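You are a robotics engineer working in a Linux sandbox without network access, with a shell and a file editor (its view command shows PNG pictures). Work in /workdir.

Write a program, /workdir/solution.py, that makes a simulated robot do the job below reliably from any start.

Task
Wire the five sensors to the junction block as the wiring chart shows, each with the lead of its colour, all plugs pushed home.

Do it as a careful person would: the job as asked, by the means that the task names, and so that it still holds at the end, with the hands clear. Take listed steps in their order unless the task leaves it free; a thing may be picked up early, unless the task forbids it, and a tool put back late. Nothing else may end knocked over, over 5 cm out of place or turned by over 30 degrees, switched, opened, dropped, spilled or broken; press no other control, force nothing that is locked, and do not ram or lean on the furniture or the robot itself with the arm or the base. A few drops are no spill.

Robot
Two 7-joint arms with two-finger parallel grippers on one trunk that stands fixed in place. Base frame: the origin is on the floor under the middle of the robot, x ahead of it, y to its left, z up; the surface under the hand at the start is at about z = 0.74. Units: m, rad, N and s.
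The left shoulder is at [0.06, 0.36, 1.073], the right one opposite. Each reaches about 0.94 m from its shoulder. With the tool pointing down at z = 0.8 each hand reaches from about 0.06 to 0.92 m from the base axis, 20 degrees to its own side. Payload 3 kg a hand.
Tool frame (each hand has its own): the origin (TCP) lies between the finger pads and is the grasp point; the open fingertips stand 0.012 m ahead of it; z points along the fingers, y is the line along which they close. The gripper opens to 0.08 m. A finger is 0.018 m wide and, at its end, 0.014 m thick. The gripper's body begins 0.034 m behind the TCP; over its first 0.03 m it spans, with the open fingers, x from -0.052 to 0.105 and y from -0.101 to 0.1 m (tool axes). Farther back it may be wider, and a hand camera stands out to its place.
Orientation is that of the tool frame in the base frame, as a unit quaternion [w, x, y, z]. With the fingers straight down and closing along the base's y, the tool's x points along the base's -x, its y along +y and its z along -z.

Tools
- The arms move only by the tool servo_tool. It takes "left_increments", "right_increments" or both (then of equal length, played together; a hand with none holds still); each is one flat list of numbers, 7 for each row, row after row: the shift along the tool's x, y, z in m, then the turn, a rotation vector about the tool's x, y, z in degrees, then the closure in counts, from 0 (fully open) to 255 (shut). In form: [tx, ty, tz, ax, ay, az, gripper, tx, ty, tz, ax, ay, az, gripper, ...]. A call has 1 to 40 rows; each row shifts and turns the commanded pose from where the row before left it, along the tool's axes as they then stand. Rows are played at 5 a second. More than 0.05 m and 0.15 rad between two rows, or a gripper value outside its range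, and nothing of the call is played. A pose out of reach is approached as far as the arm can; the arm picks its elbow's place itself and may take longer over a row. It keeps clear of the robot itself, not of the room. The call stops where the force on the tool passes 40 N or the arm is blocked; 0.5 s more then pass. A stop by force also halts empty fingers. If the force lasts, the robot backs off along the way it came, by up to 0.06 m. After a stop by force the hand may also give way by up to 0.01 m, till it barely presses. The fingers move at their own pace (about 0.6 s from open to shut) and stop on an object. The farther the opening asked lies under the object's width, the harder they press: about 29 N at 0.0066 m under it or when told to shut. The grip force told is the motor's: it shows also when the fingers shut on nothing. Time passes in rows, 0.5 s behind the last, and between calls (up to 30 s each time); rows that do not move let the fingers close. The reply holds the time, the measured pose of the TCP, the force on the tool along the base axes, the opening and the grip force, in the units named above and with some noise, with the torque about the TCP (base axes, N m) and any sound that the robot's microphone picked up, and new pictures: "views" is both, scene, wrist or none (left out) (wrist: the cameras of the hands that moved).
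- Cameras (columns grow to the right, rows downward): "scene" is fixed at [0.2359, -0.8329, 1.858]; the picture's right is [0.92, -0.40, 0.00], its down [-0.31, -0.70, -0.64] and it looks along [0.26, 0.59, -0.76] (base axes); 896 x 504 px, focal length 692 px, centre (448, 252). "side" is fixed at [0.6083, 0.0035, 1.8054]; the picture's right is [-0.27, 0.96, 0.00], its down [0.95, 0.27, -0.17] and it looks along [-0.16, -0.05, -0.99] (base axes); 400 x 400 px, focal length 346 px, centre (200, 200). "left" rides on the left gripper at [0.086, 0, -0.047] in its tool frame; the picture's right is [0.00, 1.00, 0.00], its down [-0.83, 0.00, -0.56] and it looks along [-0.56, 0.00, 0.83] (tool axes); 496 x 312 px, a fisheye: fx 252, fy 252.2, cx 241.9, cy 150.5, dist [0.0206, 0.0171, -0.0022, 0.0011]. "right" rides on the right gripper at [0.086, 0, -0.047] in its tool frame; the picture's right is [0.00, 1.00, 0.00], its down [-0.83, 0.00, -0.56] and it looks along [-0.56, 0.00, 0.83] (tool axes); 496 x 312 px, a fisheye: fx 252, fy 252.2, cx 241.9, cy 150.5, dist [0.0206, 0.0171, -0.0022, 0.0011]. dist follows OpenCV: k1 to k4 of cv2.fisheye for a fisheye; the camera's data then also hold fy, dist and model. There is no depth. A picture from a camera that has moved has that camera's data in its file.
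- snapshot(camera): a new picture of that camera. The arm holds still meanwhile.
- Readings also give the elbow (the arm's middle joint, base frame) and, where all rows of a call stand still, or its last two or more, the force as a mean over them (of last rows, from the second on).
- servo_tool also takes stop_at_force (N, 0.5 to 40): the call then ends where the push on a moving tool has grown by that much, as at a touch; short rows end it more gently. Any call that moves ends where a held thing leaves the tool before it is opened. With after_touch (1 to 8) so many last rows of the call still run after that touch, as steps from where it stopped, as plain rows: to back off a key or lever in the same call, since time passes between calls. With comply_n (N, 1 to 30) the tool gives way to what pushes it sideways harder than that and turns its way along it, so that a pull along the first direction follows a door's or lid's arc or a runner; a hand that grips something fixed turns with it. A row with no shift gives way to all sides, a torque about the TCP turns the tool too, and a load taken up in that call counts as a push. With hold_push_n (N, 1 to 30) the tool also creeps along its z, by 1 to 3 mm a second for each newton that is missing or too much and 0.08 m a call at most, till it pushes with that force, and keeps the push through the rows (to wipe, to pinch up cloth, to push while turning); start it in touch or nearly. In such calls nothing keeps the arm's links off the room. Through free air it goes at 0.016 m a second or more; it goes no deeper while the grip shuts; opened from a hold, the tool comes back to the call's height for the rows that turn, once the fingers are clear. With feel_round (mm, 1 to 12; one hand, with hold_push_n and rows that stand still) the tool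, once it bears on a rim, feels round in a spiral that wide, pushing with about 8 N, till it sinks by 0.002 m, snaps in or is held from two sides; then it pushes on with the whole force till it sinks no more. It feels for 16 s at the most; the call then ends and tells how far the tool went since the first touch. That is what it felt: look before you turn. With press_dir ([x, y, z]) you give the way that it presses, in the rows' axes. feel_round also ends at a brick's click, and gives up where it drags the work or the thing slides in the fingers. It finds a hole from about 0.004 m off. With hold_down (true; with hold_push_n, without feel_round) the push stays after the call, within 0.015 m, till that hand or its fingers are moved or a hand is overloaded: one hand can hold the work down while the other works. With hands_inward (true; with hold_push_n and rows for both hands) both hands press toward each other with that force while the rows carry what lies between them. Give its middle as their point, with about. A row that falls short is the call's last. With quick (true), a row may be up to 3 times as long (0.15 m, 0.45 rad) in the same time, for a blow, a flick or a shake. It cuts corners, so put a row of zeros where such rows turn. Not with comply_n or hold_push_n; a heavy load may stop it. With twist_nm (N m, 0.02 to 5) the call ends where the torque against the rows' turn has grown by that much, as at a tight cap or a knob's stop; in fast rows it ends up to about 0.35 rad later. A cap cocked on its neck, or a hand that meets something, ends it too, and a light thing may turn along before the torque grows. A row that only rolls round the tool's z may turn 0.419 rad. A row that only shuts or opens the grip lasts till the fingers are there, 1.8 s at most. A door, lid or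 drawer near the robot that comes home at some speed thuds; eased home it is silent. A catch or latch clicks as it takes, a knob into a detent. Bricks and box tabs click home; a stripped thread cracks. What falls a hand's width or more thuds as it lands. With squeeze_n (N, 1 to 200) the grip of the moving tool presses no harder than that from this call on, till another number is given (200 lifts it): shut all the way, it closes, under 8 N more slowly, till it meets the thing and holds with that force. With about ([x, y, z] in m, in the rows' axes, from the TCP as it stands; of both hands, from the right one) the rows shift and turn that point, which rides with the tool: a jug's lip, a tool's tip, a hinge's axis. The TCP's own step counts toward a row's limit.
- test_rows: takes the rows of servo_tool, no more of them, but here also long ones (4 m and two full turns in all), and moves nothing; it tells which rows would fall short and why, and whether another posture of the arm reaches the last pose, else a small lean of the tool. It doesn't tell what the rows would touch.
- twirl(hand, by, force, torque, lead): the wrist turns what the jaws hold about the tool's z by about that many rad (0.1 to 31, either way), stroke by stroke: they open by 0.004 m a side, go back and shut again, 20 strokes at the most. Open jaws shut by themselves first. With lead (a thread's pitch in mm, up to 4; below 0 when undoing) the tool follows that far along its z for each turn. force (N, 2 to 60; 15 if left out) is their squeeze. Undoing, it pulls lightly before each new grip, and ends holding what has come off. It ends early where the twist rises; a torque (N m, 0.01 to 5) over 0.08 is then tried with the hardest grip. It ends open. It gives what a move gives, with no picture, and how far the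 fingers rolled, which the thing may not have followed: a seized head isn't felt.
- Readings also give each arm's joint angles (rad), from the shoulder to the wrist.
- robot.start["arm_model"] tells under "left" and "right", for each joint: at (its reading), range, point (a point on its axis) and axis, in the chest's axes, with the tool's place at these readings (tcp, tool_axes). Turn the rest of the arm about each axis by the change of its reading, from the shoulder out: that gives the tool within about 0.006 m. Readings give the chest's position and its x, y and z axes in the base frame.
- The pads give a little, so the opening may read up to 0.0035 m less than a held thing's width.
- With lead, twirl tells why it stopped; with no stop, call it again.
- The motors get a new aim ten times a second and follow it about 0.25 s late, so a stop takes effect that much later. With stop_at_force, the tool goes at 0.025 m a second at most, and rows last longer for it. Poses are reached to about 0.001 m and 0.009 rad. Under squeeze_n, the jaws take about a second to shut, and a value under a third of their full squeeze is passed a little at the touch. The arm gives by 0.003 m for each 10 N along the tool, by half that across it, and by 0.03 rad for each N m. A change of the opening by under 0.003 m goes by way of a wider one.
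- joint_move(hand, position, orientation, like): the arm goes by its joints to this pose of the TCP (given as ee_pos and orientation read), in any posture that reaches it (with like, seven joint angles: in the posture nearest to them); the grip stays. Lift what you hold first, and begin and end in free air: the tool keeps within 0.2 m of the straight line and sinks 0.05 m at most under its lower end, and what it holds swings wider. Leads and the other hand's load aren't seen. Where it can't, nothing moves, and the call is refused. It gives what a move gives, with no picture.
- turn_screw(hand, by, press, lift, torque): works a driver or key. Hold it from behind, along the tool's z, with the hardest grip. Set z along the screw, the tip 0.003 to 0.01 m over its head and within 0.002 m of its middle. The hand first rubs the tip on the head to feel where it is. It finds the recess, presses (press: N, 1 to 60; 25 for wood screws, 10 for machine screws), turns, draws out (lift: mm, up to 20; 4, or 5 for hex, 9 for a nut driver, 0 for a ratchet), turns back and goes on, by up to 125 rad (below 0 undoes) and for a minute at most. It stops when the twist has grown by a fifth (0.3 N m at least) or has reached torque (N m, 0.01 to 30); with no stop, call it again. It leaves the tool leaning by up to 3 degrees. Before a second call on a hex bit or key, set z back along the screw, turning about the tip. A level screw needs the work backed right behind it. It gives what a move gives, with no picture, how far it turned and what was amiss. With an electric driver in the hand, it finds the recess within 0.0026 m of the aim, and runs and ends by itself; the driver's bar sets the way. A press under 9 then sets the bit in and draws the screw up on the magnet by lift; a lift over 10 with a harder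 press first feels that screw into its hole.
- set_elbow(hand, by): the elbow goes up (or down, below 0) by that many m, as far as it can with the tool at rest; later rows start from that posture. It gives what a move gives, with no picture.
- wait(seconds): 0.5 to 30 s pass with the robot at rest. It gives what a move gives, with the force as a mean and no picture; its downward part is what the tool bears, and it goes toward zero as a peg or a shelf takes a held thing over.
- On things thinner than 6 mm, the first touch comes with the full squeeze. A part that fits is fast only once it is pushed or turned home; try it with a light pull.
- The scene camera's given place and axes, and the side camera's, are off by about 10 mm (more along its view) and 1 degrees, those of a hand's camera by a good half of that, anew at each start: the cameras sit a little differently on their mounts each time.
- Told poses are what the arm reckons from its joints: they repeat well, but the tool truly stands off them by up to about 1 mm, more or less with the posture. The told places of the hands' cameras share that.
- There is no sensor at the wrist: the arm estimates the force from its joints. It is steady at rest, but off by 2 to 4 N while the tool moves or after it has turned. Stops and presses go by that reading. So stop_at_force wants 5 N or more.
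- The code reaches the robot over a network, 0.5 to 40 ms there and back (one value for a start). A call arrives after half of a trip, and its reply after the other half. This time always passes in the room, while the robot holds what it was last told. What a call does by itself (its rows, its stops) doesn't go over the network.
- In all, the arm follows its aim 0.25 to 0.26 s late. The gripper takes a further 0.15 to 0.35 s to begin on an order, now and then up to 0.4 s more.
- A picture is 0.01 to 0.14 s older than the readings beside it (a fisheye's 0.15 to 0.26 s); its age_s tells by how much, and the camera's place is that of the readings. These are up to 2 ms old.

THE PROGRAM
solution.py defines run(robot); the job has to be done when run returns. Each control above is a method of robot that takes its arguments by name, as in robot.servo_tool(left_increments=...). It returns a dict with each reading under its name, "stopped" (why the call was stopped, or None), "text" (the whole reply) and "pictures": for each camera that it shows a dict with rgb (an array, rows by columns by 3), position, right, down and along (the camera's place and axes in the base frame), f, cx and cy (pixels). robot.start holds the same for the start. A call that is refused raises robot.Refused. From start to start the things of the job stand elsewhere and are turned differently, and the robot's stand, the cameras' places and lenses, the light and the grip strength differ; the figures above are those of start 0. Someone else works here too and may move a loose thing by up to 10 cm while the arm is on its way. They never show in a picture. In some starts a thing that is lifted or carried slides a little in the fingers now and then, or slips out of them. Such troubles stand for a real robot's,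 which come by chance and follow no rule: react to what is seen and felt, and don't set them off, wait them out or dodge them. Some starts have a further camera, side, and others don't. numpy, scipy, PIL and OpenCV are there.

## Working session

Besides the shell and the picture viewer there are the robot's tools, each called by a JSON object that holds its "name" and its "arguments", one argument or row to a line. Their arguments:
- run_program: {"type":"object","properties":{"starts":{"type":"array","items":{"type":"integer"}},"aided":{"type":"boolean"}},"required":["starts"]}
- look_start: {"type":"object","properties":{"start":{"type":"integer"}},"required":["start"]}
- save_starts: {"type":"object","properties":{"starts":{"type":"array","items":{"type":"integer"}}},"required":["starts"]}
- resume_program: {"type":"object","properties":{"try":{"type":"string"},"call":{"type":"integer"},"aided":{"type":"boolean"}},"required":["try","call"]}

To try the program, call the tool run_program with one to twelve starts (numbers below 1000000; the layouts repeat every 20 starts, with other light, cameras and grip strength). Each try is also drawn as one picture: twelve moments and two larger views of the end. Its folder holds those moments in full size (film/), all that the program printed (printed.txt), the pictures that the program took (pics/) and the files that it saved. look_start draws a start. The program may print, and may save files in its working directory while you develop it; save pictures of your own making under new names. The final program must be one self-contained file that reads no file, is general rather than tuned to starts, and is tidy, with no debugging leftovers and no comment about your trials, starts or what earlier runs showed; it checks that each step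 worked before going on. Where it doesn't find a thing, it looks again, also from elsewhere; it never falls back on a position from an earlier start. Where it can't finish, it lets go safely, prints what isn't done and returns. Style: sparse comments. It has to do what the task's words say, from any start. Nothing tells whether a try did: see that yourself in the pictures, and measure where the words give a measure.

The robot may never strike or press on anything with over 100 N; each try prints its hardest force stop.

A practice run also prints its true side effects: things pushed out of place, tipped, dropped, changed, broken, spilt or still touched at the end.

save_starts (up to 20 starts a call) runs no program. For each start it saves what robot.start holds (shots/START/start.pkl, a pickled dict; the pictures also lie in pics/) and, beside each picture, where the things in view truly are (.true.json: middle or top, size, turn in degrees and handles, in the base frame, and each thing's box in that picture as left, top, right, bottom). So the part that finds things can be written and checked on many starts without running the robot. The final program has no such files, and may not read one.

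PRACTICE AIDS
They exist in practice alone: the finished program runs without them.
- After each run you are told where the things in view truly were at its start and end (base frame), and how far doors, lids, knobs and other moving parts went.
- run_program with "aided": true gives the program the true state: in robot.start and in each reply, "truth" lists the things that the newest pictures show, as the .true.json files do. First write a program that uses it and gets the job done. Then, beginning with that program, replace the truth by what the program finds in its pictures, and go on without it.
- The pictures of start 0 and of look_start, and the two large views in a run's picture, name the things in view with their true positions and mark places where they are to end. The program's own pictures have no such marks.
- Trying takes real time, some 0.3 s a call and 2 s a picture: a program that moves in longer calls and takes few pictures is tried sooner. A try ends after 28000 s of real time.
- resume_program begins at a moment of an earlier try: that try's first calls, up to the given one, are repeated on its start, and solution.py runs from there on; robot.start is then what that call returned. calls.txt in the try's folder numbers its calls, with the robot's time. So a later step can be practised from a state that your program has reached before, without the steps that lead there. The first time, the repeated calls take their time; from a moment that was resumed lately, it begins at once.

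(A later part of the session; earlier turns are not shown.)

```bash
cd /workdir/dev; cat parts/p2.py
```

```text
# ---------------------------------------------------------------- block, rail and chart

class Fixture:
    """A row or grid of upright sockets, each with a white label in front of it."""

    def __init__(self, sockets, height, label_offset, label_half, faces):
        self.layout = np.array(sockets, float)
        self.height = height
        self.label_offset = np.array([label_offset, 0.0])
        self.label_half = np.array(label_half)
        self.faces = faces
        self.place = None
        self.floor = BENCH_Z

    @property
    def ahead(self):
        return toward(self.place[2])

    @property
    def left(self):
        return toward(self.place[2] + 90)

    def at(self, flat):
        flat = np.asarray(flat, float)
        origin = np.r_[self.place[:2], self.floor + self.height]
        return origin + flat[..., :1] * self.ahead + flat[..., 1:] * self.left

    def sockets(self):
        return self.at(self.layout)

    def labels(self):
        return self.at(self.layout + self.label_offset)

    def stencil(self, flat):
        """1 on the labels, -1 on the dark faces round them."""
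        shade = np.zeros(flat.shape[:-1], np.float32)
        for middle, half in self.faces:
            shade[(np.abs(flat - middle) < half).all(-1)] = -1
        for middle in self.layout:
            shade[length(flat - middle) < 0.008] = 0
            shade[(np.abs(flat - middle - self.label_offset) < self.label_half[::-1]).all(-1)] = 1
        return shade

    def find(self, view, near, slack):
        """Look for the place (x, y, heading) in a view from above; returns the labels' contrast there."""
        step, size = 0.002, 70
        reach = slack + size * step
        middle = np.r_[near[:2], self.floor + self.height]
        picture = view.patch(view.grey * view.clear, middle, [0, 1, 0], [1, 0, 0], (reach, reach), step)
        shade = np.log(np.maximum(picture, 0.3 * np.median(view.grey)))
        spots = cv2.morphologyEx(shade, cv2.MORPH_TOPHAT, np.ones((13, 13)))
        cells = grid(*[np.arange(-size, size + 1) * step] * 2).reshape(2 * size + 1, -1, 2)
        best = (None, -1.0)
        for heading in near[2] + np.arange(-30, 31, 2.0):
            stencil = self.stencil(cells @ spin(UP, np.radians(heading))[:2, :2])
            weights = (stencil > 0) / np.sum(stencil > 0) - (stencil < 0) / np.sum(stencil < 0)
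            match = cv2.matchTemplate(spots, weights.astype(np.float32), cv2.TM_CCORR)
            _, value, _, (column, row) = cv2.minMaxLoc(match)
            if value > best[1]:
                best = (np.r_[middle[:2] + (np.array([row, column]) + size) * step - reach, heading], value)
        self.place = best[0]
        return best[1]

    def spot_labels(self, view, reach):
        """(index, pixel) of each label whose whole rim shows near where it is expected."""
        step, rim = 0.00025, 5
        w, h = np.round(self.label_half / step).astype(int)
        u, v = np.meshgrid(np.arange(-w - rim, w + rim + 1), np.arange(-h - rim, h + rim + 1))
        sides = []
        for inward, along in ((w - u, abs(v) < h), (w + u, abs(v) < h), (h - v, abs(u) < w), (h + v, abs(u) < w)):
            edge = np.sign(inward) * (abs(inward) <= rim) * along
            sides.append((edge / np.sum(edge > 0)).astype(np.float32))
        half = np.array([w + rim, h + rim]) * step + reach
        found = []
        for index, middle in enumerate(self.labels()):
            frame = (-self.left, -self.ahead)
            shade = np.log(view.patch(view.grey, middle, *frame, half, step) + 0.3 * np.median(view.grey))
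            edges = np.array([cv2.matchTemplate(shade, side, cv2.TM_CCORR) for side in sides])
            match = edges.mean(0) + np.sort(edges, 0)[1]
            row, column = np.unravel_index(np.argmax(match), match.shape)
            seen = middle + (column * step - reach) * frame[0] + (row * step - reach) * frame[1]
            inside = 0 < min(row, column) and max(row, column) < len(match) - 1
            whole = view.patch(view.clear, seen, *frame, self.label_half + 0.002, 0.002).min() > 0.9
            if inside and whole and edges[:, row, column].min() > 0.08 and match[row, column] > 0.35:
                found.append((index, view.project(seen)))
        return found


def junction_block():
    ports = [(x, y) for x in (0.025, -0.025) for y in (0.072, 0.024, -0.024, -0.072)]
    return Fixture(ports, 0.032, -0.0165, (0.0112, 0.0067), [((-0.0035, 0), (0.0465, 0.102))])


def sensor_rail():
    sensors = [(0.0, y) for y in (0.12, 0.06, 0.0, -0.06, -0.12)]
    return Fixture(sensors, 0.058, -0.015, (0.0102, 0.0057), [((-0.005, y), (0.0165, 0.014)) for _, y in sensors])


def calibrate(views, fixtures, mounts):
    """Fit the fixtures' places and the hands' mounts to the labels. Returns the error in pixels."""
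    hands = sorted(mounts)
    doubt = np.tile(np.repeat([0.005, 0.012, 0.0007], 3), 2)

    def misses(x):
        for hand, mount in zip(hands, x[:18].reshape(2, 9)):
            mounts[hand][:] = mount
        for fixture, place in zip(fixtures, x[19:25].reshape(2, 3)):
            fixture.place, fixture.floor = place.copy(), x[18]
        for view in views:
            view.remount(mounts[view.hand])
        slack = x[25:].reshape(-1, 3)
        return np.concatenate([(views[v].project(fixture.labels()[index] + slack[v]) - pixels).ravel()
                               for v, fixture, index, pixels in sightings])

    def residuals(x):
        miss = misses(x) / 0.3
        miss = np.sign(miss) * np.sqrt(2 * (np.hypot(1, miss) - 1))
        return np.r_[miss, x[:18] / doubt, (x[18] - BENCH_Z) / 0.002, x[25:] / 0.0003]

    x = np.r_[np.concatenate([mounts[hand] for hand in hands]), fixtures[0].floor,
              np.concatenate([f.place for f in fixtures]), np.zeros(3 * len(views))]
    for reach in (0.016, 0.004, 0.002):
        sightings = []
        for (v, view), fixture in itertools.product(enumerate(views), fixtures):
            found = fixture.spot_labels(view, reach)
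            if len(found) > 1:
                sightings.append((v, fixture, [f[0] for f in found], np.array([f[1] for f in found])))
        if any(sum(views[v].hand == hand and f is fixture for v, f, _, _ in sightings) < 2
               for hand in hands for fixture in fixtures):
            return np.inf
        x = least_squares(residuals, x, x_scale='jac', max_nfev=40).x
        error = np.median(np.abs(misses(x)))
    return error


class Chart:
    """The sloping card: five rows of a sensor's tag, a coloured line and a port's tag."""
    SIZE = (0.42, 0.30)
    SLOPE = 60.0
    ROWS = 0.214 - 0.0455 * np.arange(5)
    COLUMNS = (-0.147, 0.147)

    def __init__(self):
        self.place = None

    def at(self, flat, place=None):
        place = (self.place if place is None else place)[..., None, :]
        foot = np.concatenate([place[..., :2], np.full_like(place[..., :1], BENCH_Z + 0.004)], -1)
        flat = np.atleast_2d(flat)
        return foot + flat[:, :1] * toward(place[..., 2] - 90) + flat[:, 1:] * toward(place[..., 2], -self.SLOPE)

    def find(self, view, near):
        """Fit the card's place; returns the contrast of its tags."""
        def contrast(margin, blur):
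            shade = np.log(cv2.GaussianBlur(view.grey, (0, 0), blur) + 20)
            image = np.dstack([shade * view.clear, view.clear])
            tags = grid(self.COLUMNS, self.ROWS)
            outer = np.sign(tags[:, :1]) * [1, 0]
            edges = [(tags + 0.038 * outer, outer * margin), (tags - 0.038 * outer + [0, 0.011], -outer * margin)]
            edges += [(tags + [u, 0.02 * v], np.tile([0, v * 0.002], (10, 1)))
                      for u in (-0.032, 0.032) for v in (-1, 1)] * (margin < 0.005)
            rim, out = (np.concatenate(part) for part in zip(*edges))

            def score(places):
                a, b = (view.sample(image, self.at(flat, places)) for flat in (rim + out, rim - out))
                return (np.minimum(a[..., 0] - b[..., 0], 0.6) * (a[..., 1] * b[..., 1] > 0.99)).mean(-1)
            return score

        places = near + grid(np.arange(-0.12, 0.2, 0.01), np.arange(-0.3, 0.3, 0.006), np.arange(-36, 37, 3))
        rough, fine = contrast(0.007, 1.5), contrast(0.002, 0.6)
        values = np.concatenate([rough(part) for part in np.array_split(places, 20)])
        fits = [climb(fine, places[i], (0.004, 0.004, 1.5), 4) for i in np.argsort(-values)[:40]]
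        self.place, value = max(fits, key=lambda fit: fit[1])
        return value

    def tags(self, view, column):
        across, down = toward(self.place[2] - 90), -toward(self.place[2], -self.SLOPE)
        return [-view.patch(view.grey, middle, across, down, (0.034, 0.0185), 0.0005)
                for middle in self.at(grid([self.COLUMNS[column]], self.ROWS))]

    def readable(self, view):
        spots = grid(self.COLUMNS, self.ROWS)[:, None] + grid((-0.028, 0, 0.028), (-0.016, 0.016))
        return view.sample(view.clear, self.at(spots.reshape(-1, 2))).min() > 0.9

    def inks(self, view):
        """The colour of each row's line, as a share of the paper's."""
        def median(us, v):
            return np.median(view.sample(view.rgb, self.at(grid(us, [v]))), 0)
        ends = (-0.102, -0.098, -0.094, 0.094, 0.098, 0.102)
        return np.array([median(ends, v - 0.008) / median(ends, v + 0.013) for v in self.ROWS])


def lettering(patch):
    """Dark print on a light patch, brought to one size and contrast."""
    low, high = np.percentile(patch, (4, 85))
    ink = np.clip((high - patch) / (high - low + 1e-6), 0, 1).astype(np.float32)
    m = cv2.moments(np.maximum(ink - 0.3, 0) + 1e-6)
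    x, y = m['m10'] / m['m00'], m['m01'] / m['m00']
    sx, sy = np.sqrt(m['mu20'] / m['m00']) / 16, np.sqrt(m['mu02'] / m['m00']) / 10
    warp = np.array([[sx, 0, x - 36 * sx], [0, sy, y - 23 * sy]])
    return cv2.GaussianBlur(cv2.warpAffine(ink, warp, (72, 46), flags=cv2.WARP_INVERSE_MAP | cv2.INTER_LINEAR),
                            (0, 0), 1.2)


def match_tags(tags, fixture, views):
    """For each tag of the chart, the socket whose label reads the same; and the poorest likeness."""
    labels = []
    for middle in fixture.labels():
        frame = (middle, -fixture.left, -fixture.ahead, fixture.label_half - 0.0009, 0.00015)
        whole = [v for v in views if v.patch(v.clear, *frame).min() > 0.9]
        whole.sort(key=lambda v: length(v.position - middle) ** 2 / (v.position - middle)[2])
        labels.append([lettering(v.patch(v.grey, *frame)) for v in whole[:3]])
    likeness = np.zeros((len(tags), len(labels)))
    for (i, tag), (j, prints) in itertools.product(enumerate(tags), enumerate(labels)):
        digit = lettering(tag)[3:-3, 38:-3]
        likeness[i, j] = max((cv2.matchTemplate(p[:, 33:], digit, cv2.TM_CCOEFF_NORMED).max() for p in prints),
                             default=0)
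    rows, sockets = linear_sum_assignment(-likeness)
    return sockets, likeness[rows, sockets].min()
```

```bash
cd /workdir/dev; cat parts/p3.py parts/p4.py
```

```text
# ---------------------------------------------------------------- leads

# A plug along its axis, from its middle: cone, coloured body, metal collar and pin.
TAIL, SHOULDER, COLLAR, SEAT, TIP = -0.025, -0.015, 0.0072, 0.016, 0.025
RADIUS, COLLAR_RADIUS, PIN_RADIUS, CABLE_RADIUS = 0.007, 0.0063, 0.0025, 0.002
CABLE_LENGTH = 0.355


def mirrored(rows):
    rows = np.array(rows, float)
    return np.r_[rows, rows * [1, -1, 1, 1, -1, 1]]


# Outline points: along, aside, toward the camera, the same as seen from the front, and the outward normal.
PAINTED = mirrored([(s, RADIUS, 0, 0, 1, 0) for s in np.linspace(-0.013, 0.005, 7)]
                   + [(s, np.interp(s, (TAIL, SHOULDER), (0.0026, 0.0052)), 0, 0, 1, 0)
                      for s in (-0.024, -0.021, -0.018)]
                   + [(COLLAR, RADIUS * np.sin(a), RADIUS * np.cos(a), 0, 0, 1) for a in (0.15, 0.5, 0.85)]
                   + [(SHOULDER, 0.0062, 0, 0.0032, 0, -1)] * 2)
METAL = mirrored([(s, COLLAR_RADIUS, 0, 0, 1, 0) for s in (0.0105, 0.0125, 0.0145)]
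                 + [(s, PIN_RADIUS, 0, 0, 1, 0) for s in (0.020, 0.022, 0.024)]
                 + [(SEAT, 0.0047, 0, -0.0045, 0, 1), (TIP, 0.001, 0, -0.002, 0, 1)] * 2)
OUTLINE = np.r_[PAINTED, METAL]
# Along the axis: the colour goes on behind the plug, but not before it.
ENDS = np.array([-0.032, -0.027, -0.022, 0.017, 0.023, 0.029])


def chroma(rgb):
    return rgb @ np.float32([[0.707, 0.408], [-0.707, 0.408], [0, -0.816]]) / (rgb.mean(-1, keepdims=True) + 0.03)


def paint(view, inks):
    """Give a view one layer for each ink: how much of a pixel it fills, the shade, and what isn't hidden."""
    bench = grid(np.arange(0.42, 0.8, 0.02), np.arange(-0.56, 0.57, 0.02), [BENCH_Z])
    bench = view.sample(view.rgb, bench)[view.sample(view.clear, bench) > 0.9]
    rgb = view.rgb / np.median(bench if len(bench) > 20 else view.rgb.reshape(-1, 3), 0)
    shade = -np.log(rgb.mean(2) + 0.05)
    tint = chroma(cv2.GaussianBlur(rgb, (0, 0), 0.6))
    view.layers = []
    for ink in chroma(inks):
        if length(ink) < 0.25:
            fill = np.clip(shade, 0, 1.2) * np.clip((0.36 - length(tint)) / 0.14, 0, 1)
        else:
            along, across = tint @ ink / (ink @ ink), tint @ [-ink[1], ink[0]] / (ink @ ink)
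            fill = np.clip(along / 0.8, 0, 1) * np.clip((0.3 * along + 0.06 - np.abs(across)) / 0.1, 0, 1)
        view.layers.append(np.dstack([fill, shade]).astype(np.float32))
    return view


def outline_score(views, colour, centres, axes, spread, hidden=0.15):
    """How well plugs with these middles and axes fit the views' edges, with `spread` m of slack.

    The share `hidden` of the outline may be out of sight at no loss.
    """
    total = seen = sense = 0
    for view in views:
        layer, sight = view.layers[colour], centres - view.position
        step = np.maximum(length(sight) * 1.7 / view.focal[0], spread)[:, None, None]
        sight = unit(sight)
        aside = unit(np.cross(axes, sight))
        near = np.cross(axes, aside)
        facing = -np.sign(np.sum(axes * sight, -1, keepdims=True))
        frame = np.stack([axes, aside, near, near * facing], 1)
        rim = centres[:, None] + OUTLINE[:, :4] @ frame
        out = step * (OUTLINE[:, 4:] @ np.stack([aside, np.cross(sight, aside)], 1))
        fill, shade = np.moveaxis(view.sample(layer, rim - out) - view.sample(layer, rim + out), -1, 0)
        edge = np.where(np.arange(len(OUTLINE)) < len(PAINTED), fill, 0.5 * np.tanh(np.abs(shade) / 0.5))
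        clear = view.sample(view.clear, rim + out)
        total, seen = total + (edge * clear).sum(1), seen + clear.sum(1)
        sense = sense - view.sample(layer, centres[:, None] + ENDS[:, None] * axes[:, None])[..., 0] @ np.sign(ENDS)
    return total / np.maximum(seen, (1 - hidden) * len(views) * len(OUTLINE)) + 0.03 * sense / len(views)


def narrow(view, colour):
    """The parts of a layer that are no wider than two plugs."""
    size = int(0.032 * view.focal[0] / (view.position[2] - BENCH_Z - 0.03)) | 1
    return cv2.morphologyEx(view.layers[colour][..., 0], cv2.MORPH_TOPHAT, np.ones((size, size))) * view.clear


def over_bench(view, pixels, heights):
    """Points on the rays of those pixels that look down at the bench."""
    rays = view.rays(pixels)
    rays = rays[rays[:, 2] < -0.45]
    return view.position + rays[:, None] * ((heights - view.position[2]) / rays[:, 2:])[..., None]


class Plug:
    def __init__(self, centre, axis, score=1.0):
        self.centre, self.axis, self.score = centre, axis, score

    def at(self, along):
        return self.centre + np.multiply.outer(along, self.axis)


def fit_plug(views, colour, start, floor, spreads=(0.002, 0.0)):
    """Refine [x, y, z, heading, dip] of a loose plug."""
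    for spread in spreads:
        def score(x):
            axes = toward(x[:, 3], x[:, 4])
            lowest = x[:, 2] - 0.014 * np.abs(axes[:, 2]) - RADIUS * length(axes[:, :2]) - floor
            unlikely = 40 * np.maximum(-0.0007 - lowest, 0) + 0.1 * np.minimum(np.abs(axes[:, 2]), 0.15) + lowest
            return outline_score(views, colour, x[:, :3], axes, spread) - unlikely
        size = max(spread, 0.0006)
        start, value = climb(score, start, np.array([1, 1, 1, 3000, 3000]) * size, 3)
    return Plug(start[:3], toward(*start[3:]), value)


def find_plugs(views, colour, room):
    """Loose plugs of a colour, the clearest first."""
    spots = []
    for view in views:
        size = RADIUS * view.focal[0] / (view.position[2] - BENCH_Z)
        blobs = cv2.GaussianBlur(narrow(view, colour), (0, 0), 0.7 * size)
        peaks = (blobs >= cv2.dilate(blobs, np.ones((int(2 * size) | 1,) * 2))) & (blobs > 0.25)
        pixels = np.argwhere(peaks)[np.argsort(-blobs[peaks])[:40], ::-1]
        spots.append((blobs, over_bench(view, pixels, room.floor + np.arange(RADIUS, 0.1, 0.003))))
    points = np.concatenate([s[1] for s in spots])
    fill = np.sort([view.sample(blobs, points) for view, (blobs, _) in zip(views, spots)], 0)
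    fill = (fill[-2] + fill.mean(0)) / 2 * room.vacant(points, 0.003) - 0.5 * (points[..., 2] - room.floor)
    points, fill = points[np.arange(len(points)), fill.argmax(1)], fill.max(1, initial=0)
    headings, alongs = np.arange(0, 360, 10), (-0.004, 0, 0.003, 0.006)
    ways = np.r_[grid(headings, (-20, 0, 20, 45), alongs, [0]), grid(headings, [0], alongs, (-RADIUS, RADIUS))]
    axes = toward(ways[:, 0], ways[:, 1])
    offsets = ways[:, 2:3] * axes + ways[:, 3:] * toward(ways[:, 0] + 90)
    plugs, tried = [], []
    for point in points[np.argsort(-fill)[:np.sum(fill > 0.2)]]:
        if len(tried) == 8 or any(length(point - other) < 0.008 for other in tried):
            continue
        tried.append(point)
        starts = np.c_[point + offsets, ways[:, :2]]
        rough = outline_score(views, colour, starts[:, :3], axes, 0.0025)
        best = np.argmax(rough)
        unlike = (axes @ axes[best] < 0) | (length(offsets - offsets[best]) > 0.012)
        plugs += [fit_plug(views, colour, starts[np.argmax(values)], room.floor)
                  for values in (rough, rough * unlike) if values.max() > 0.2]
    plugs = [plug for plug in plugs if room.vacant(plug.at([SHOULDER, COLLAR]), 0.004).all()]
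    plugs.sort(key=lambda plug: -plug.score)
    return [plug for i, plug in enumerate(plugs)
            if all(length(plug.at(-0.003) - other.at(-0.003)) > 0.012 for other in plugs[:i])]


def find_cable(views, colour, room):
    """Points of a lead that all views agree on."""
    found = []
    images = [narrow(view, colour) for view in views]
    for view, image in zip(views, images):
        smooth = cv2.GaussianBlur(image, (0, 0), 1.2)
        ridge = (smooth > 0.35) & (smooth >= np.minimum(*(cv2.dilate(smooth, np.ones(k)) for k in ((1, 3), (3, 1)))))
        points = over_bench(view, np.argwhere(ridge)[:, ::-1], room.floor + np.arange(CABLE_RADIUS, 0.15, 0.003))
        clear = np.array([v.sample(v.clear, points) > 0.9 for v in views])
        fill = np.where(clear, [v.sample(i, points) for v, i in zip(views, images)], 0.5).min(0) * (clear.sum(0) > 1)
        fill = np.minimum(fill, 0.7) - 1.5 * (points[..., 2] - room.floor)
        found.append(points[np.arange(len(points)), fill.argmax(1)][fill.max(1) > 0.33])
    points = np.concatenate(found)
    points = points[room.vacant(points, 0.001)]
    points = points[np.unique(np.round(points / 0.002), axis=0, return_index=True)[1]]
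    return points[cKDTree(points).query_ball_point(points, 0.007, return_length=True) > 4]


def trace(cable, ends):
    """Points about a centimetre apart on a cable, the end that each is nearest to along it, and how far."""
    nodes = list(ends)
    for point in cable:
        if not nodes or length(np.subtract(nodes, point)).min() > 0.008:
            nodes.append(point)
    nodes = np.array(nodes)
    steps = length(nodes[:, None] - nodes)
    weights = np.where(steps < 0.05, steps * np.maximum(steps / 0.018, 1) ** 4, 0)
    cost, before, end = dijkstra(weights, indices=range(len(ends) or 1), min_only=True, return_predecessors=True)
    reach = np.zeros(len(nodes))
    for node in np.argsort(cost):
        reach[node] = reach[before[node]] + steps[node, before[node]] if before[node] >= 0 else 0
    return nodes[reach > 0], end[reach > 0], reach[reach > 0]


def fit_standing(views, colour, socket):
    """How clearly a plug of this colour stands in a socket, and how far above home."""
    rises = np.arange(-0.002, 0.012, 0.0005)
    centres = socket + np.outer(SEAT + rises, UP)
    scores = np.array([outline_score([view], colour, centres, 0 * centres - UP, 0.0015) for view in views])
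    scores = scores[np.argsort(-scores.max(1))[:3]].mean(0)
    return scores.max(), rises[scores.argmax()]


def fit_held(views, colour):
    """The plug between the pads, from views that refer to the tool's axes."""
    def in_tool(x):
        axis = np.stack([np.cos(np.radians(x[..., 2])), 0 * x[..., 2], np.sin(np.radians(x[..., 2]))], -1)
        return x[..., :1] * axis + x[..., 1:2] * np.cross(axis, [0, 1, 0]), axis

    def score(x, spread=0.0):
        return outline_score(views, colour, *in_tool(x), spread, hidden=0.4)

    starts = grid(np.arange(-0.02, 0.031, 0.0025), np.arange(-0.012, 0.019, 0.002), np.arange(-40, 140, 6))
    rough = np.argsort(-score(starts, 0.002))[:8]
    best, value = max((climb(score, starts[i], (0.001, 0.001, 3), 4) for i in rough), key=lambda fit: fit[1])
    return Plug(*in_tool(best), value)


# ---------------------------------------------------------------- arms

class Arm:
    def __init__(self, robot, hand, reading):
        self.robot, self.hand, self.reading = robot, hand, reading
        self.side = 1 if hand == 'left' else -1
        model = robot.start['arm_model'][hand]
        chest, turn = np.array(robot.start['chest position']), np.array(robot.start['chest axes'])
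        self.zero, self.limits = np.array(model['at']), np.array(model['range']).T
        self.pivots = np.array(model['point'] + [model['tcp']]) @ turn + chest
        self.hinges = unit(np.array(model['axis']) @ turn)
        self.tool = (np.array(model['tool_axes']) @ turn).T
        self.mount = np.zeros(9)
        self.closure = 0
        self.aim = None
        self.popped = False

    def read(self, name):
        return np.array(self.reading[f'{self.hand}_{name}'], float)

    @property
    def gap(self):
        return float(self.read('finger_gap'))

    @property
    def pose(self):
        position = self.read('ee_pos') + self.mount[6:]
        angles = angles_of(Rotation.from_quat(np.roll(self.read('orientation'), -1)).as_matrix())
        wound = 180 + bearing(position - self.pivots[0]) + self.side * np.degrees(self.read('joint angles')[6])
        return np.r_[position, wound + wrap(angles[0] - wound), angles[1:]]

    def unwound(self, poses):
        """The same poses, with headings counted so that they lie in the wrist's range."""
        poses = np.array(poses, float)
        middle = 180 + bearing(poses[..., :3] - self.pivots[0]) + self.side * np.degrees(self.limits[:, 6].mean())
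        poses[..., 3] = middle + wrap(poses[..., 3] - middle)
        return poses

    def chain(self, joints):
        """Points on the joints' axes (the TCP last), those axes, and the tool's axes."""
        turn = np.broadcast_to(np.eye(3), (len(joints), 3, 3))
        points, hinges = [np.tile(self.pivots[0], (len(joints), 1))], []
        for i in range(7):
            hinges.append(turn @ self.hinges[i])
            turn = turn @ spin(self.hinges[i], joints[:, i] - self.zero[i])
            points.append(points[-1] + turn @ (self.pivots[i + 1] - self.pivots[i]))
        return np.stack(points, 1), np.stack(hinges, 1), turn @ self.tool

    def postures(self, poses):
        """Elbow-up joint angles for poses, and their room to the limits (below 0: out of reach)."""
        poses = np.atleast_2d(poses)
        goal = axes_of(poses)
        reach = poses[:, :3] - 0.2 * goal[:, :, 2] - self.pivots[0]
        joints = np.tile([0, 0.3, 0, 2.0, 0, 0.9, 0.0], (len(poses), 1))
        joints[:, 0] = -self.side * np.radians(bearing(reach))
        joints[:, 6] = self.side * np.radians(poses[:, 3] - 180 - bearing(reach))
        low, high = self.limits
        for turn in range(45):
            joints = np.clip(joints, low, high)
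            points, hinges, axes = self.chain(joints)
            error = np.c_[poses[:, :3] - points[:, 7],
                          0.3 * Rotation.from_matrix(goal @ axes.transpose(0, 2, 1)).as_rotvec()]
            slopes = np.concatenate([np.cross(hinges, points[:, 7:] - points[:, :7]), 0.3 * hinges], 2)
            ease = 0.5 * (np.maximum(low + 0.4 - joints, 0) - np.maximum(joints - high + 0.4, 0))
            ease[:, 2] -= 0.03 * joints[:, 2]
            ease *= turn < 38
            rest = error - np.einsum('nij,ni->nj', slopes, ease)
            pull = np.linalg.solve(slopes.transpose(0, 2, 1) @ slopes + 3e-4 * np.eye(6), rest[..., None])
            change = (slopes @ pull)[..., 0] + ease
            joints = joints + change / np.maximum(1, np.abs(change).max(1, keepdims=True) / 0.3)
        room = np.minimum(np.minimum(joints - low, high - joints).min(1), joints[:, 3] - 0.65)
        return joints, np.where(length(error) < 0.002, room, -1.0)

    def rows(self, poses):
        poses = np.asarray(poses)
        axes = axes_of(poses)
        shifts = np.einsum('nji,nj->ni', axes[:-1], np.diff(poses[:, :3], axis=0))
        turns = Rotation.from_matrix(axes[:-1].transpose(0, 2, 1) @ axes[1:]).as_rotvec(degrees=True)
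        return np.c_[shifts, turns, np.full(len(shifts), self.closure)]

    def play(self, rows, **options):
        """Play rows; returns why they were stopped, if they were."""
        for first in range(0, len(rows), 40):
            increments = {f'{self.hand}_increments': np.ravel(rows[first:first + 40]).tolist()}
            self.reading.update(self.robot.servo_tool(**increments, **options))
            self.popped |= 'pop' in self.reading['text']
            if self.reading['stopped'] or 'out of reach' in self.reading['text']:
                self.aim = None
                return self.reading['stopped'] or 'the arm fell short'
        return None

    def commanded(self):
        return self.pose if self.aim is None else self.aim

    def move(self, *poses, speed=0.2, rest=0, **options):
        """Go through poses, easing in and out; returns why the move was stopped, if it was."""
        path = way_through([self.commanded(), *poses], 40)
        steps = self.rows(path)
        marks = np.r_[0, np.cumsum(np.maximum(length(steps[:, :3]) / (0.2 * speed), length(steps[:, 3:6]) / 8) + 1e-7)]
        count = next(n for n in itertools.count(1) if pace(n).sum() >= marks[-1])
        ticks = np.r_[0, np.cumsum(pace(count)) / pace(count).sum(), [1] * rest] * marks[-1]
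        rows = self.rows(np.stack([np.interp(ticks, marks, column) for column in path.T], 1))
        self.aim = path[-1]
        return self.play(rows, **options)

    def straighten(self):
        """Bring the elbow back to its usual place; only where there is free air all round."""
        wanted = self.postures(self.pose)[0][0]
        if np.abs(wanted - self.read('joint angles')).max() > 0.4:
            self.swing(self.pose)

    def swing(self, pose):
        turn = np.roll(Rotation.from_matrix(axes_of(pose)).as_quat(), 1)
        self.aim = None
        with contextlib.suppress(self.robot.Refused):
            self.reading.update(self.robot.joint_move(
                hand=self.hand, position=(pose[:3] - self.mount[6:]).tolist(), orientation=turn.tolist(),
                like=self.postures(pose)[0][0].tolist()))

    def jaws(self, gap, rows=1):
        self.closure = int(np.clip(round(255 * (1 - gap / 0.08)), 0, 255))
        self.play([[0] * 6 + [self.closure]] * rows)

    def look(self):
        picture = self.robot.snapshot(camera=self.hand)['pictures'][self.hand]
        return View(picture, self.hand, self.read('ee_pos'), self.gap, self.mount)


def pace(count):
    """Relative lengths of so many rows, short at both ends."""
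    rows = np.arange(count) + 0.5
    return np.minimum(np.minimum(rows, count - rows) / 2.0, 1.0)


def viewpoint(target, distance, angles):
    """Poses whose hand camera has the target a little above the middle of its picture."""
    sight = CAMERA_AXES @ [0, -0.08, 1.0]
    return pose_with(CAMERA_AT + np.multiply.outer(distance, sight), target, angles)
```

```bash
cd /workdir/dev; cat parts/p5.py parts/p6.py
```

```text
# ---------------------------------------------------------------- room

class Solid:
    def __init__(self, origin, axes, boxes):
        self.origin, self.axes, self.boxes = origin, axes, boxes

    def distance(self, points):
        return box_distance((points - self.origin) @ self.axes, self.boxes)

    def edges(self, step):
        """Points along the edges of the boxes' tops."""
        lines = []
        for low, high in self.boxes:
            ring = [[low[0], low[1], high[2]], [high[0], low[1], high[2]], high, [low[0], high[1], high[2]]]
            lines += [line(ring[i - 1], ring[i], step) for i in range(4)]
        return np.concatenate(lines) @ self.axes.T + self.origin


def line(start, end, step):
    return np.linspace(start, end, int(length(np.subtract(end, start)[:3]) / step) + 2)


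def distance_to(poses, boxes, points):
    """For each pose, how near these boxes of the tool come to the points."""
    poses = np.atleast_2d(poses)
    span = length(corners(boxes)).max() + 0.06
    points = points[cKDTree(poses[:, :3]).query(points)[0] < span] if len(points) else points
    if not len(points):
        return np.full(len(poses), 0.06)
    parts = np.array_split(poses, len(poses) * len(points) // 100000 + 1)
    return np.concatenate([box_distance((points - p[:, None, :3]) @ axes_of(p), boxes).min(1, initial=0.06)
                           for p in parts])


class Room:
    """What stands on the bench, for keeping the arms clear of it."""

    def __init__(self, block, rail, chart):
        def stand(fixture, boxes):
            return Solid(fixture.at([0, 0]), spin(UP, np.radians(fixture.place[2])), boxes)
        self.floor, self.heading = block.floor, block.place[2]
        sensors = [box((-0.022, 0.012), (y - 0.014, y + 0.014), (-0.1, 0)) for _, y in rail.layout]
        self.fixtures = [
            stand(block, [box((-0.050, 0.044), (-0.103, 0.103), (-0.1, 0)),
                          box((-0.019, 0.013), (-0.120, 0.120), (-0.1, -0.025))]),
            stand(rail, sensors + [box((-0.021, 0.011), (-0.152, 0.152), (-0.1, -0.028)),
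                                   box((0.0, 0.028), (-0.150, 0.150), (-0.1, -0.050))])]
        card = np.stack([toward(chart.place[2] - 90), toward(chart.place[2], -chart.SLOPE),
                         toward(chart.place[2], -chart.SLOPE - 90)], 1)
        width, height = chart.SIZE
        self.card = Solid(chart.at([0, 0])[0], card, [box((-width / 2, width / 2), (0, height), (-0.2, 0))])
        self.canopy = stand(block, [box((-0.06, 0.19), (-0.15, 0.15), (-0.1, 0.115)),
                                    box((-0.09, 0.2), (-0.21, 0.21), (-0.1, 0.06))])
        self.solids = self.fixtures + [self.card, stand(rail, [box((0.33, 1), (-1, 1), (-1, 1))])]
        self.edges = np.concatenate([s.edges(0.005) for s in self.fixtures] + [self.card.edges(0.012)])

    def distance(self, points):
        return np.min([solid.distance(points) for solid in self.solids], 0)

    def vacant(self, points, margin):
        return (self.distance(points) > margin) & (self.card.distance(points) > 0.015)

    def headroom(self, poses, boxes):
        """How far the hand keeps from the space that plugged-in cables may take up."""
        points = corners(boxes) @ axes_of(poses).transpose(0, 2, 1) + poses[:, None, :3]
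        return self.canopy.distance(points).min(1)

    def card_clearance(self, poses, boxes):
        points = corners(boxes) @ axes_of(poses).transpose(0, 2, 1) + poses[:, None, :3]
        return np.minimum(self.card.distance(points).min(1), distance_to(poses, boxes, self.card.edges(0.012)))

    def clearance(self, poses, boxes, bench=True):
        poses = np.atleast_2d(poses)
        points = corners(boxes) @ axes_of(poses).transpose(0, 2, 1) + poses[:, None, :3]
        nearest = np.minimum(self.distance(points).min(1), distance_to(poses, boxes, self.edges))
        return np.minimum(nearest, points[..., 2].min(1) - self.floor) if bench else nearest

    def ease(self, arm, poses):
        """Room to the joints' limits; below 0 out of reach, or where the wrist would touch something."""
        joints, room = arm.postures(poses)
        points, hinges, _ = arm.chain(joints)
        elbow, wrist, sideways = points[:, 3], points[:, 5], 0.055 * hinges[:, 5]
        links = np.stack([wrist + sideways, wrist - sideways, 0.7 * wrist + 0.3 * elbow, elbow], 1)
        free = np.minimum(self.distance(links), links[..., 2] - self.floor).min(1) - 0.06
        return np.minimum(room, 15 * free)


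# ---------------------------------------------------------------- plans

OPEN, LOOSE = 0.08, 0.026
GRIP_TILT = 47.0
DETOUR, HOPELESS = 8.0, 40.0


def shortfall(value, wanted):
    return np.maximum(1 - value / wanted, 0)


def held_as(tilt, along=-0.007, under=0.0083):
    axis = np.array([np.cos(np.radians(tilt)), 0, np.sin(np.radians(tilt))])
    return Plug(-along * axis + under * np.cross(axis, [0, 1, 0]), axis)


def lowest(angles, boxes):
    return (axes_of(angles)[..., 2, :] @ corners(boxes).T).min(-1)


class Lead:
    def __init__(self, colour, name, port, sensor):
        self.colour, self.name = colour, name
        self.sockets = (port, sensor)
        self.seated = [False, False]
        self.plugs, self.cable = [], np.zeros((0, 3))
        self.tries = 0

    def taken(self):
        return list(itertools.compress(self.sockets, self.seated))

    def seen_in(self, views, room):
        """Its loose plugs, and the points of its cable, as far as these views show them."""
        plugs = [plug for plug in find_plugs(views, self.colour, room) if plug.score > 0.44 and all(
            length(plug.centre - socket - SEAT * UP) > 0.012 for socket in self.taken())] if not all(self.seated) else []
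        plugs = [plug for plug in plugs if plug.score > 0.7 * plugs[0].score][:self.seated.count(False)]
        return plugs, find_cable(views, self.colour, room)


class Grasp:
    """A way to take hold. `held` is the plug or the piece of cable, which then is `slack` from a loose end."""

    def __init__(self, arm, pose, gap, cost, held, slack, ready):
        self.arm, self.pose, self.gap, self.cost = arm, pose, gap, cost
        self.held, self.slack, self.ready = held, slack, ready


class Clutter:
    """What lies and stands round the thing to be picked up."""

    def __init__(self, room, plugs, cables, attached):
        self.room, self.cables = room, cables
        self.attached = attached[attached[:, 2] > room.floor + 0.015]
        self.plugs = np.reshape([plug.at([-0.016, -0.008, 0.002, 0.012]) for plug in plugs], (-1, 3))

    def poses(self, places, headings, pitches):
        poses = np.c_[places, headings, pitches, 0 * pitches]
        poses[:, 2] = np.maximum(poses[:, 2] + 0.003, self.room.floor + 0.0003 - lowest(poses, finger_boxes(0)))
        return poses

    def cost(self, poses, gap, own):
        """The cost of going down to these poses and closing on nothing but the points `own`."""
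        fingers = finger_boxes(gap)
        jaws = fingers + [box((-0.009, 0.009), (-gap / 2, gap / 2), (-0.008, 0.012))]
        cables = self.cables[cKDTree(own).query(self.cables)[0] > 0.0001]
        return (15 * shortfall(self.room.clearance(poses, HAND), 0.006) ** 2
                + 15 * shortfall(self.room.clearance(poses, fingers, bench=False) + 0.001, 0.002) ** 2
                + 6 * shortfall(distance_to(poses, HAND + jaws, self.plugs) - RADIUS, 0.003)
                + 2 * shortfall(distance_to(poses, HAND, self.attached), 0.005)
                + 4 * shortfall(np.maximum(distance_to(poses, jaws, cables), 0) - CABLE_RADIUS, 0.003) ** 2)


def plug_grasps(clutter, plug, own, socket, handicaps):
    """For each arm, its best grasp of a plug; it is `ready` if the plug can go into the socket so."""
    room, dip = clutter.room, -0.8 * np.degrees(np.arcsin(plug.axis[2]))
    pitches = np.clip(np.array([52, GRIP_TILT, 41, 35, 29, 0]) - dip, -45, GRIP_TILT)
    leans = np.r_[grid([0], np.unique(np.r_[pitches, 0, -20])), grid([180], (30, 0, -20))]
    alongs = (-0.007, -0.011, -0.003, 0.001, 0.006)
    turn, pitch, skew, along = np.array([(*lean, *rest) for lean in leans for rest in grid((0, -15, 15), alongs)]).T
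    poses = clutter.poses(plug.at(along), bearing(plug.axis) + turn + skew, pitch)
    tilt = np.where(turn == 0, pitch + dip, 0)
    spare = socket[2] + SEAT - along + lowest(np.c_[0 * tilt, tilt - 90, 0 * tilt], HAND) - room.floor
    ready = (spare > 0.008) & (tilt < 65) & (along < 0.005)
    merit = 6 * shortfall(spare, 0.024) ** 2 + ((along + 0.007) / 0.005) ** 2 + np.abs(tilt - GRIP_TILT) / 15
    grasps = []
    for gap, penalty in ((0.03, np.abs(skew) / 10), (0.021, 0.7 + np.abs(skew))):
        hindrance = clutter.cost(poses, gap, own) + penalty
        for arm, handicap in handicaps.items():
            ease = room.ease(arm, arm.unwound(poses[::len(alongs)])).repeat(len(alongs))
            direct = np.where(ready, merit + handicap, np.inf)
            cost = hindrance + 12 * shortfall(ease, 0.2) ** 2 + np.minimum(direct, DETOUR + 100 * np.abs(along + 0.003))
            best = np.argmin(cost)
            grasps.append(Grasp(arm, arm.unwound(poses[best]), gap, cost[best], plug, 0, direct[best] < DETOUR + 1))
    return grasps


def cable_grasps(clutter, lead, arms):
    """Grasps of the cable near a loose plug or, with none in sight, far from the end that is known."""
    if not len(lead.cable):
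        return []
    ends = [plug.at(TAIL) for plug in lead.plugs] + [socket + 0.05 * UP for socket in lead.taken()]
    points, end, reach = trace(lead.cable, ends)
    penalty = np.where(end < len(lead.plugs), reach, 1) if lead.plugs else reach.max(initial=0) - reach
    slack = penalty + 0.06 * (not lead.plugs)
    grasps = []
    for i in np.flatnonzero((penalty < 0.16) & (reach > (0.012 if lead.plugs else 0.09))):
        near = lead.cable[length(lead.cable - points[i]) < 0.011]
        piece = Plug(near.mean(0), np.linalg.svd(near - near.mean(0))[2][0])
        about = length(points - points[i]) < 0.025
        piece.axis *= -1 if (points[about] - points[i]) @ piece.axis @ (slack[about] - slack[i]) > 0 else 1
        own = lead.cable[cKDTree(piece.at(np.linspace(-0.016, 0.016, 9))).query(lead.cable)[0] < 0.008]
        turn, pitch = grid((0, 180), (0, 30, -20)).T
        poses = clutter.poses(piece.at(0 * turn) + 0.002 * UP, bearing(piece.axis) + turn, pitch)
        hindrance = clutter.cost(poses, 0.018, own) + 60 * penalty[i] + 8 * piece.axis[2] ** 2 + np.abs(pitch) / 30
        grasps += [Grasp(arm, arm.unwound(pose), 0.018, DETOUR + cost, piece, slack[i] - TAIL, False)
                   for arm in arms for pose, cost in zip(poses, hindrance)]
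    for arm in arms if grasps else ():
        its = [grasp for grasp in grasps if grasp.arm is arm]
        for grasp, ease in zip(its, clutter.room.ease(arm, np.array([grasp.pose for grasp in its]))):
            grasp.cost += 12 * shortfall(ease, 0.2) ** 2
    return grasps


class Insertion:
    """The headings with which an arm can stand a held plug in a socket, and what each costs."""
    TURNS = np.arange(-110, 111, 5.0)

    def __init__(self, room, arm, held, socket, end):
        pitch = np.degrees(np.arctan2(held.axis[2], held.axis[0])) - 90
        angles = grid(self.TURNS + room.heading + 180, [pitch], [0])
        self.poses = arm.unwound(pose_with(held.centre, socket + SEAT * UP, angles))
        # At a sensor the hand leans to the side, away from the cables that run to the block.
        self.base = (10 * shortfall(room.ease(arm, self.poses), 0.3) ** 2
                     + 20 * shortfall(room.clearance(self.poses, HAND), 0.012) ** 2
                     + 20 * shortfall(room.card_clearance(self.poses, HAND), 0.025) ** 2
                     + 30 * shortfall(room.clearance(self.poses, finger_boxes(0.014)), 0.001)
                     + ((self.TURNS + (10, 65)[end] * arm.side) / 50) ** 2)

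    def crowding(self, socket):
        """The cost that a plug in another socket adds to each heading."""
        boxes = HAND + finger_boxes(LOOSE)
        plug = distance_to(self.poses, boxes, socket + np.outer([0.015, 0.03, 0.035], UP)) - RADIUS
        cable = [distance_to(self.poses, boxes, socket[None] + height * UP) for height in (0.05, 0.065, 0.08)]
        return 20 * shortfall(plug, 0.005) ** 2 + np.array([1.5, 0.7, 0.3]) @ shortfall(np.array(cable), 0.015)


# ---------------------------------------------------------------- the job
```

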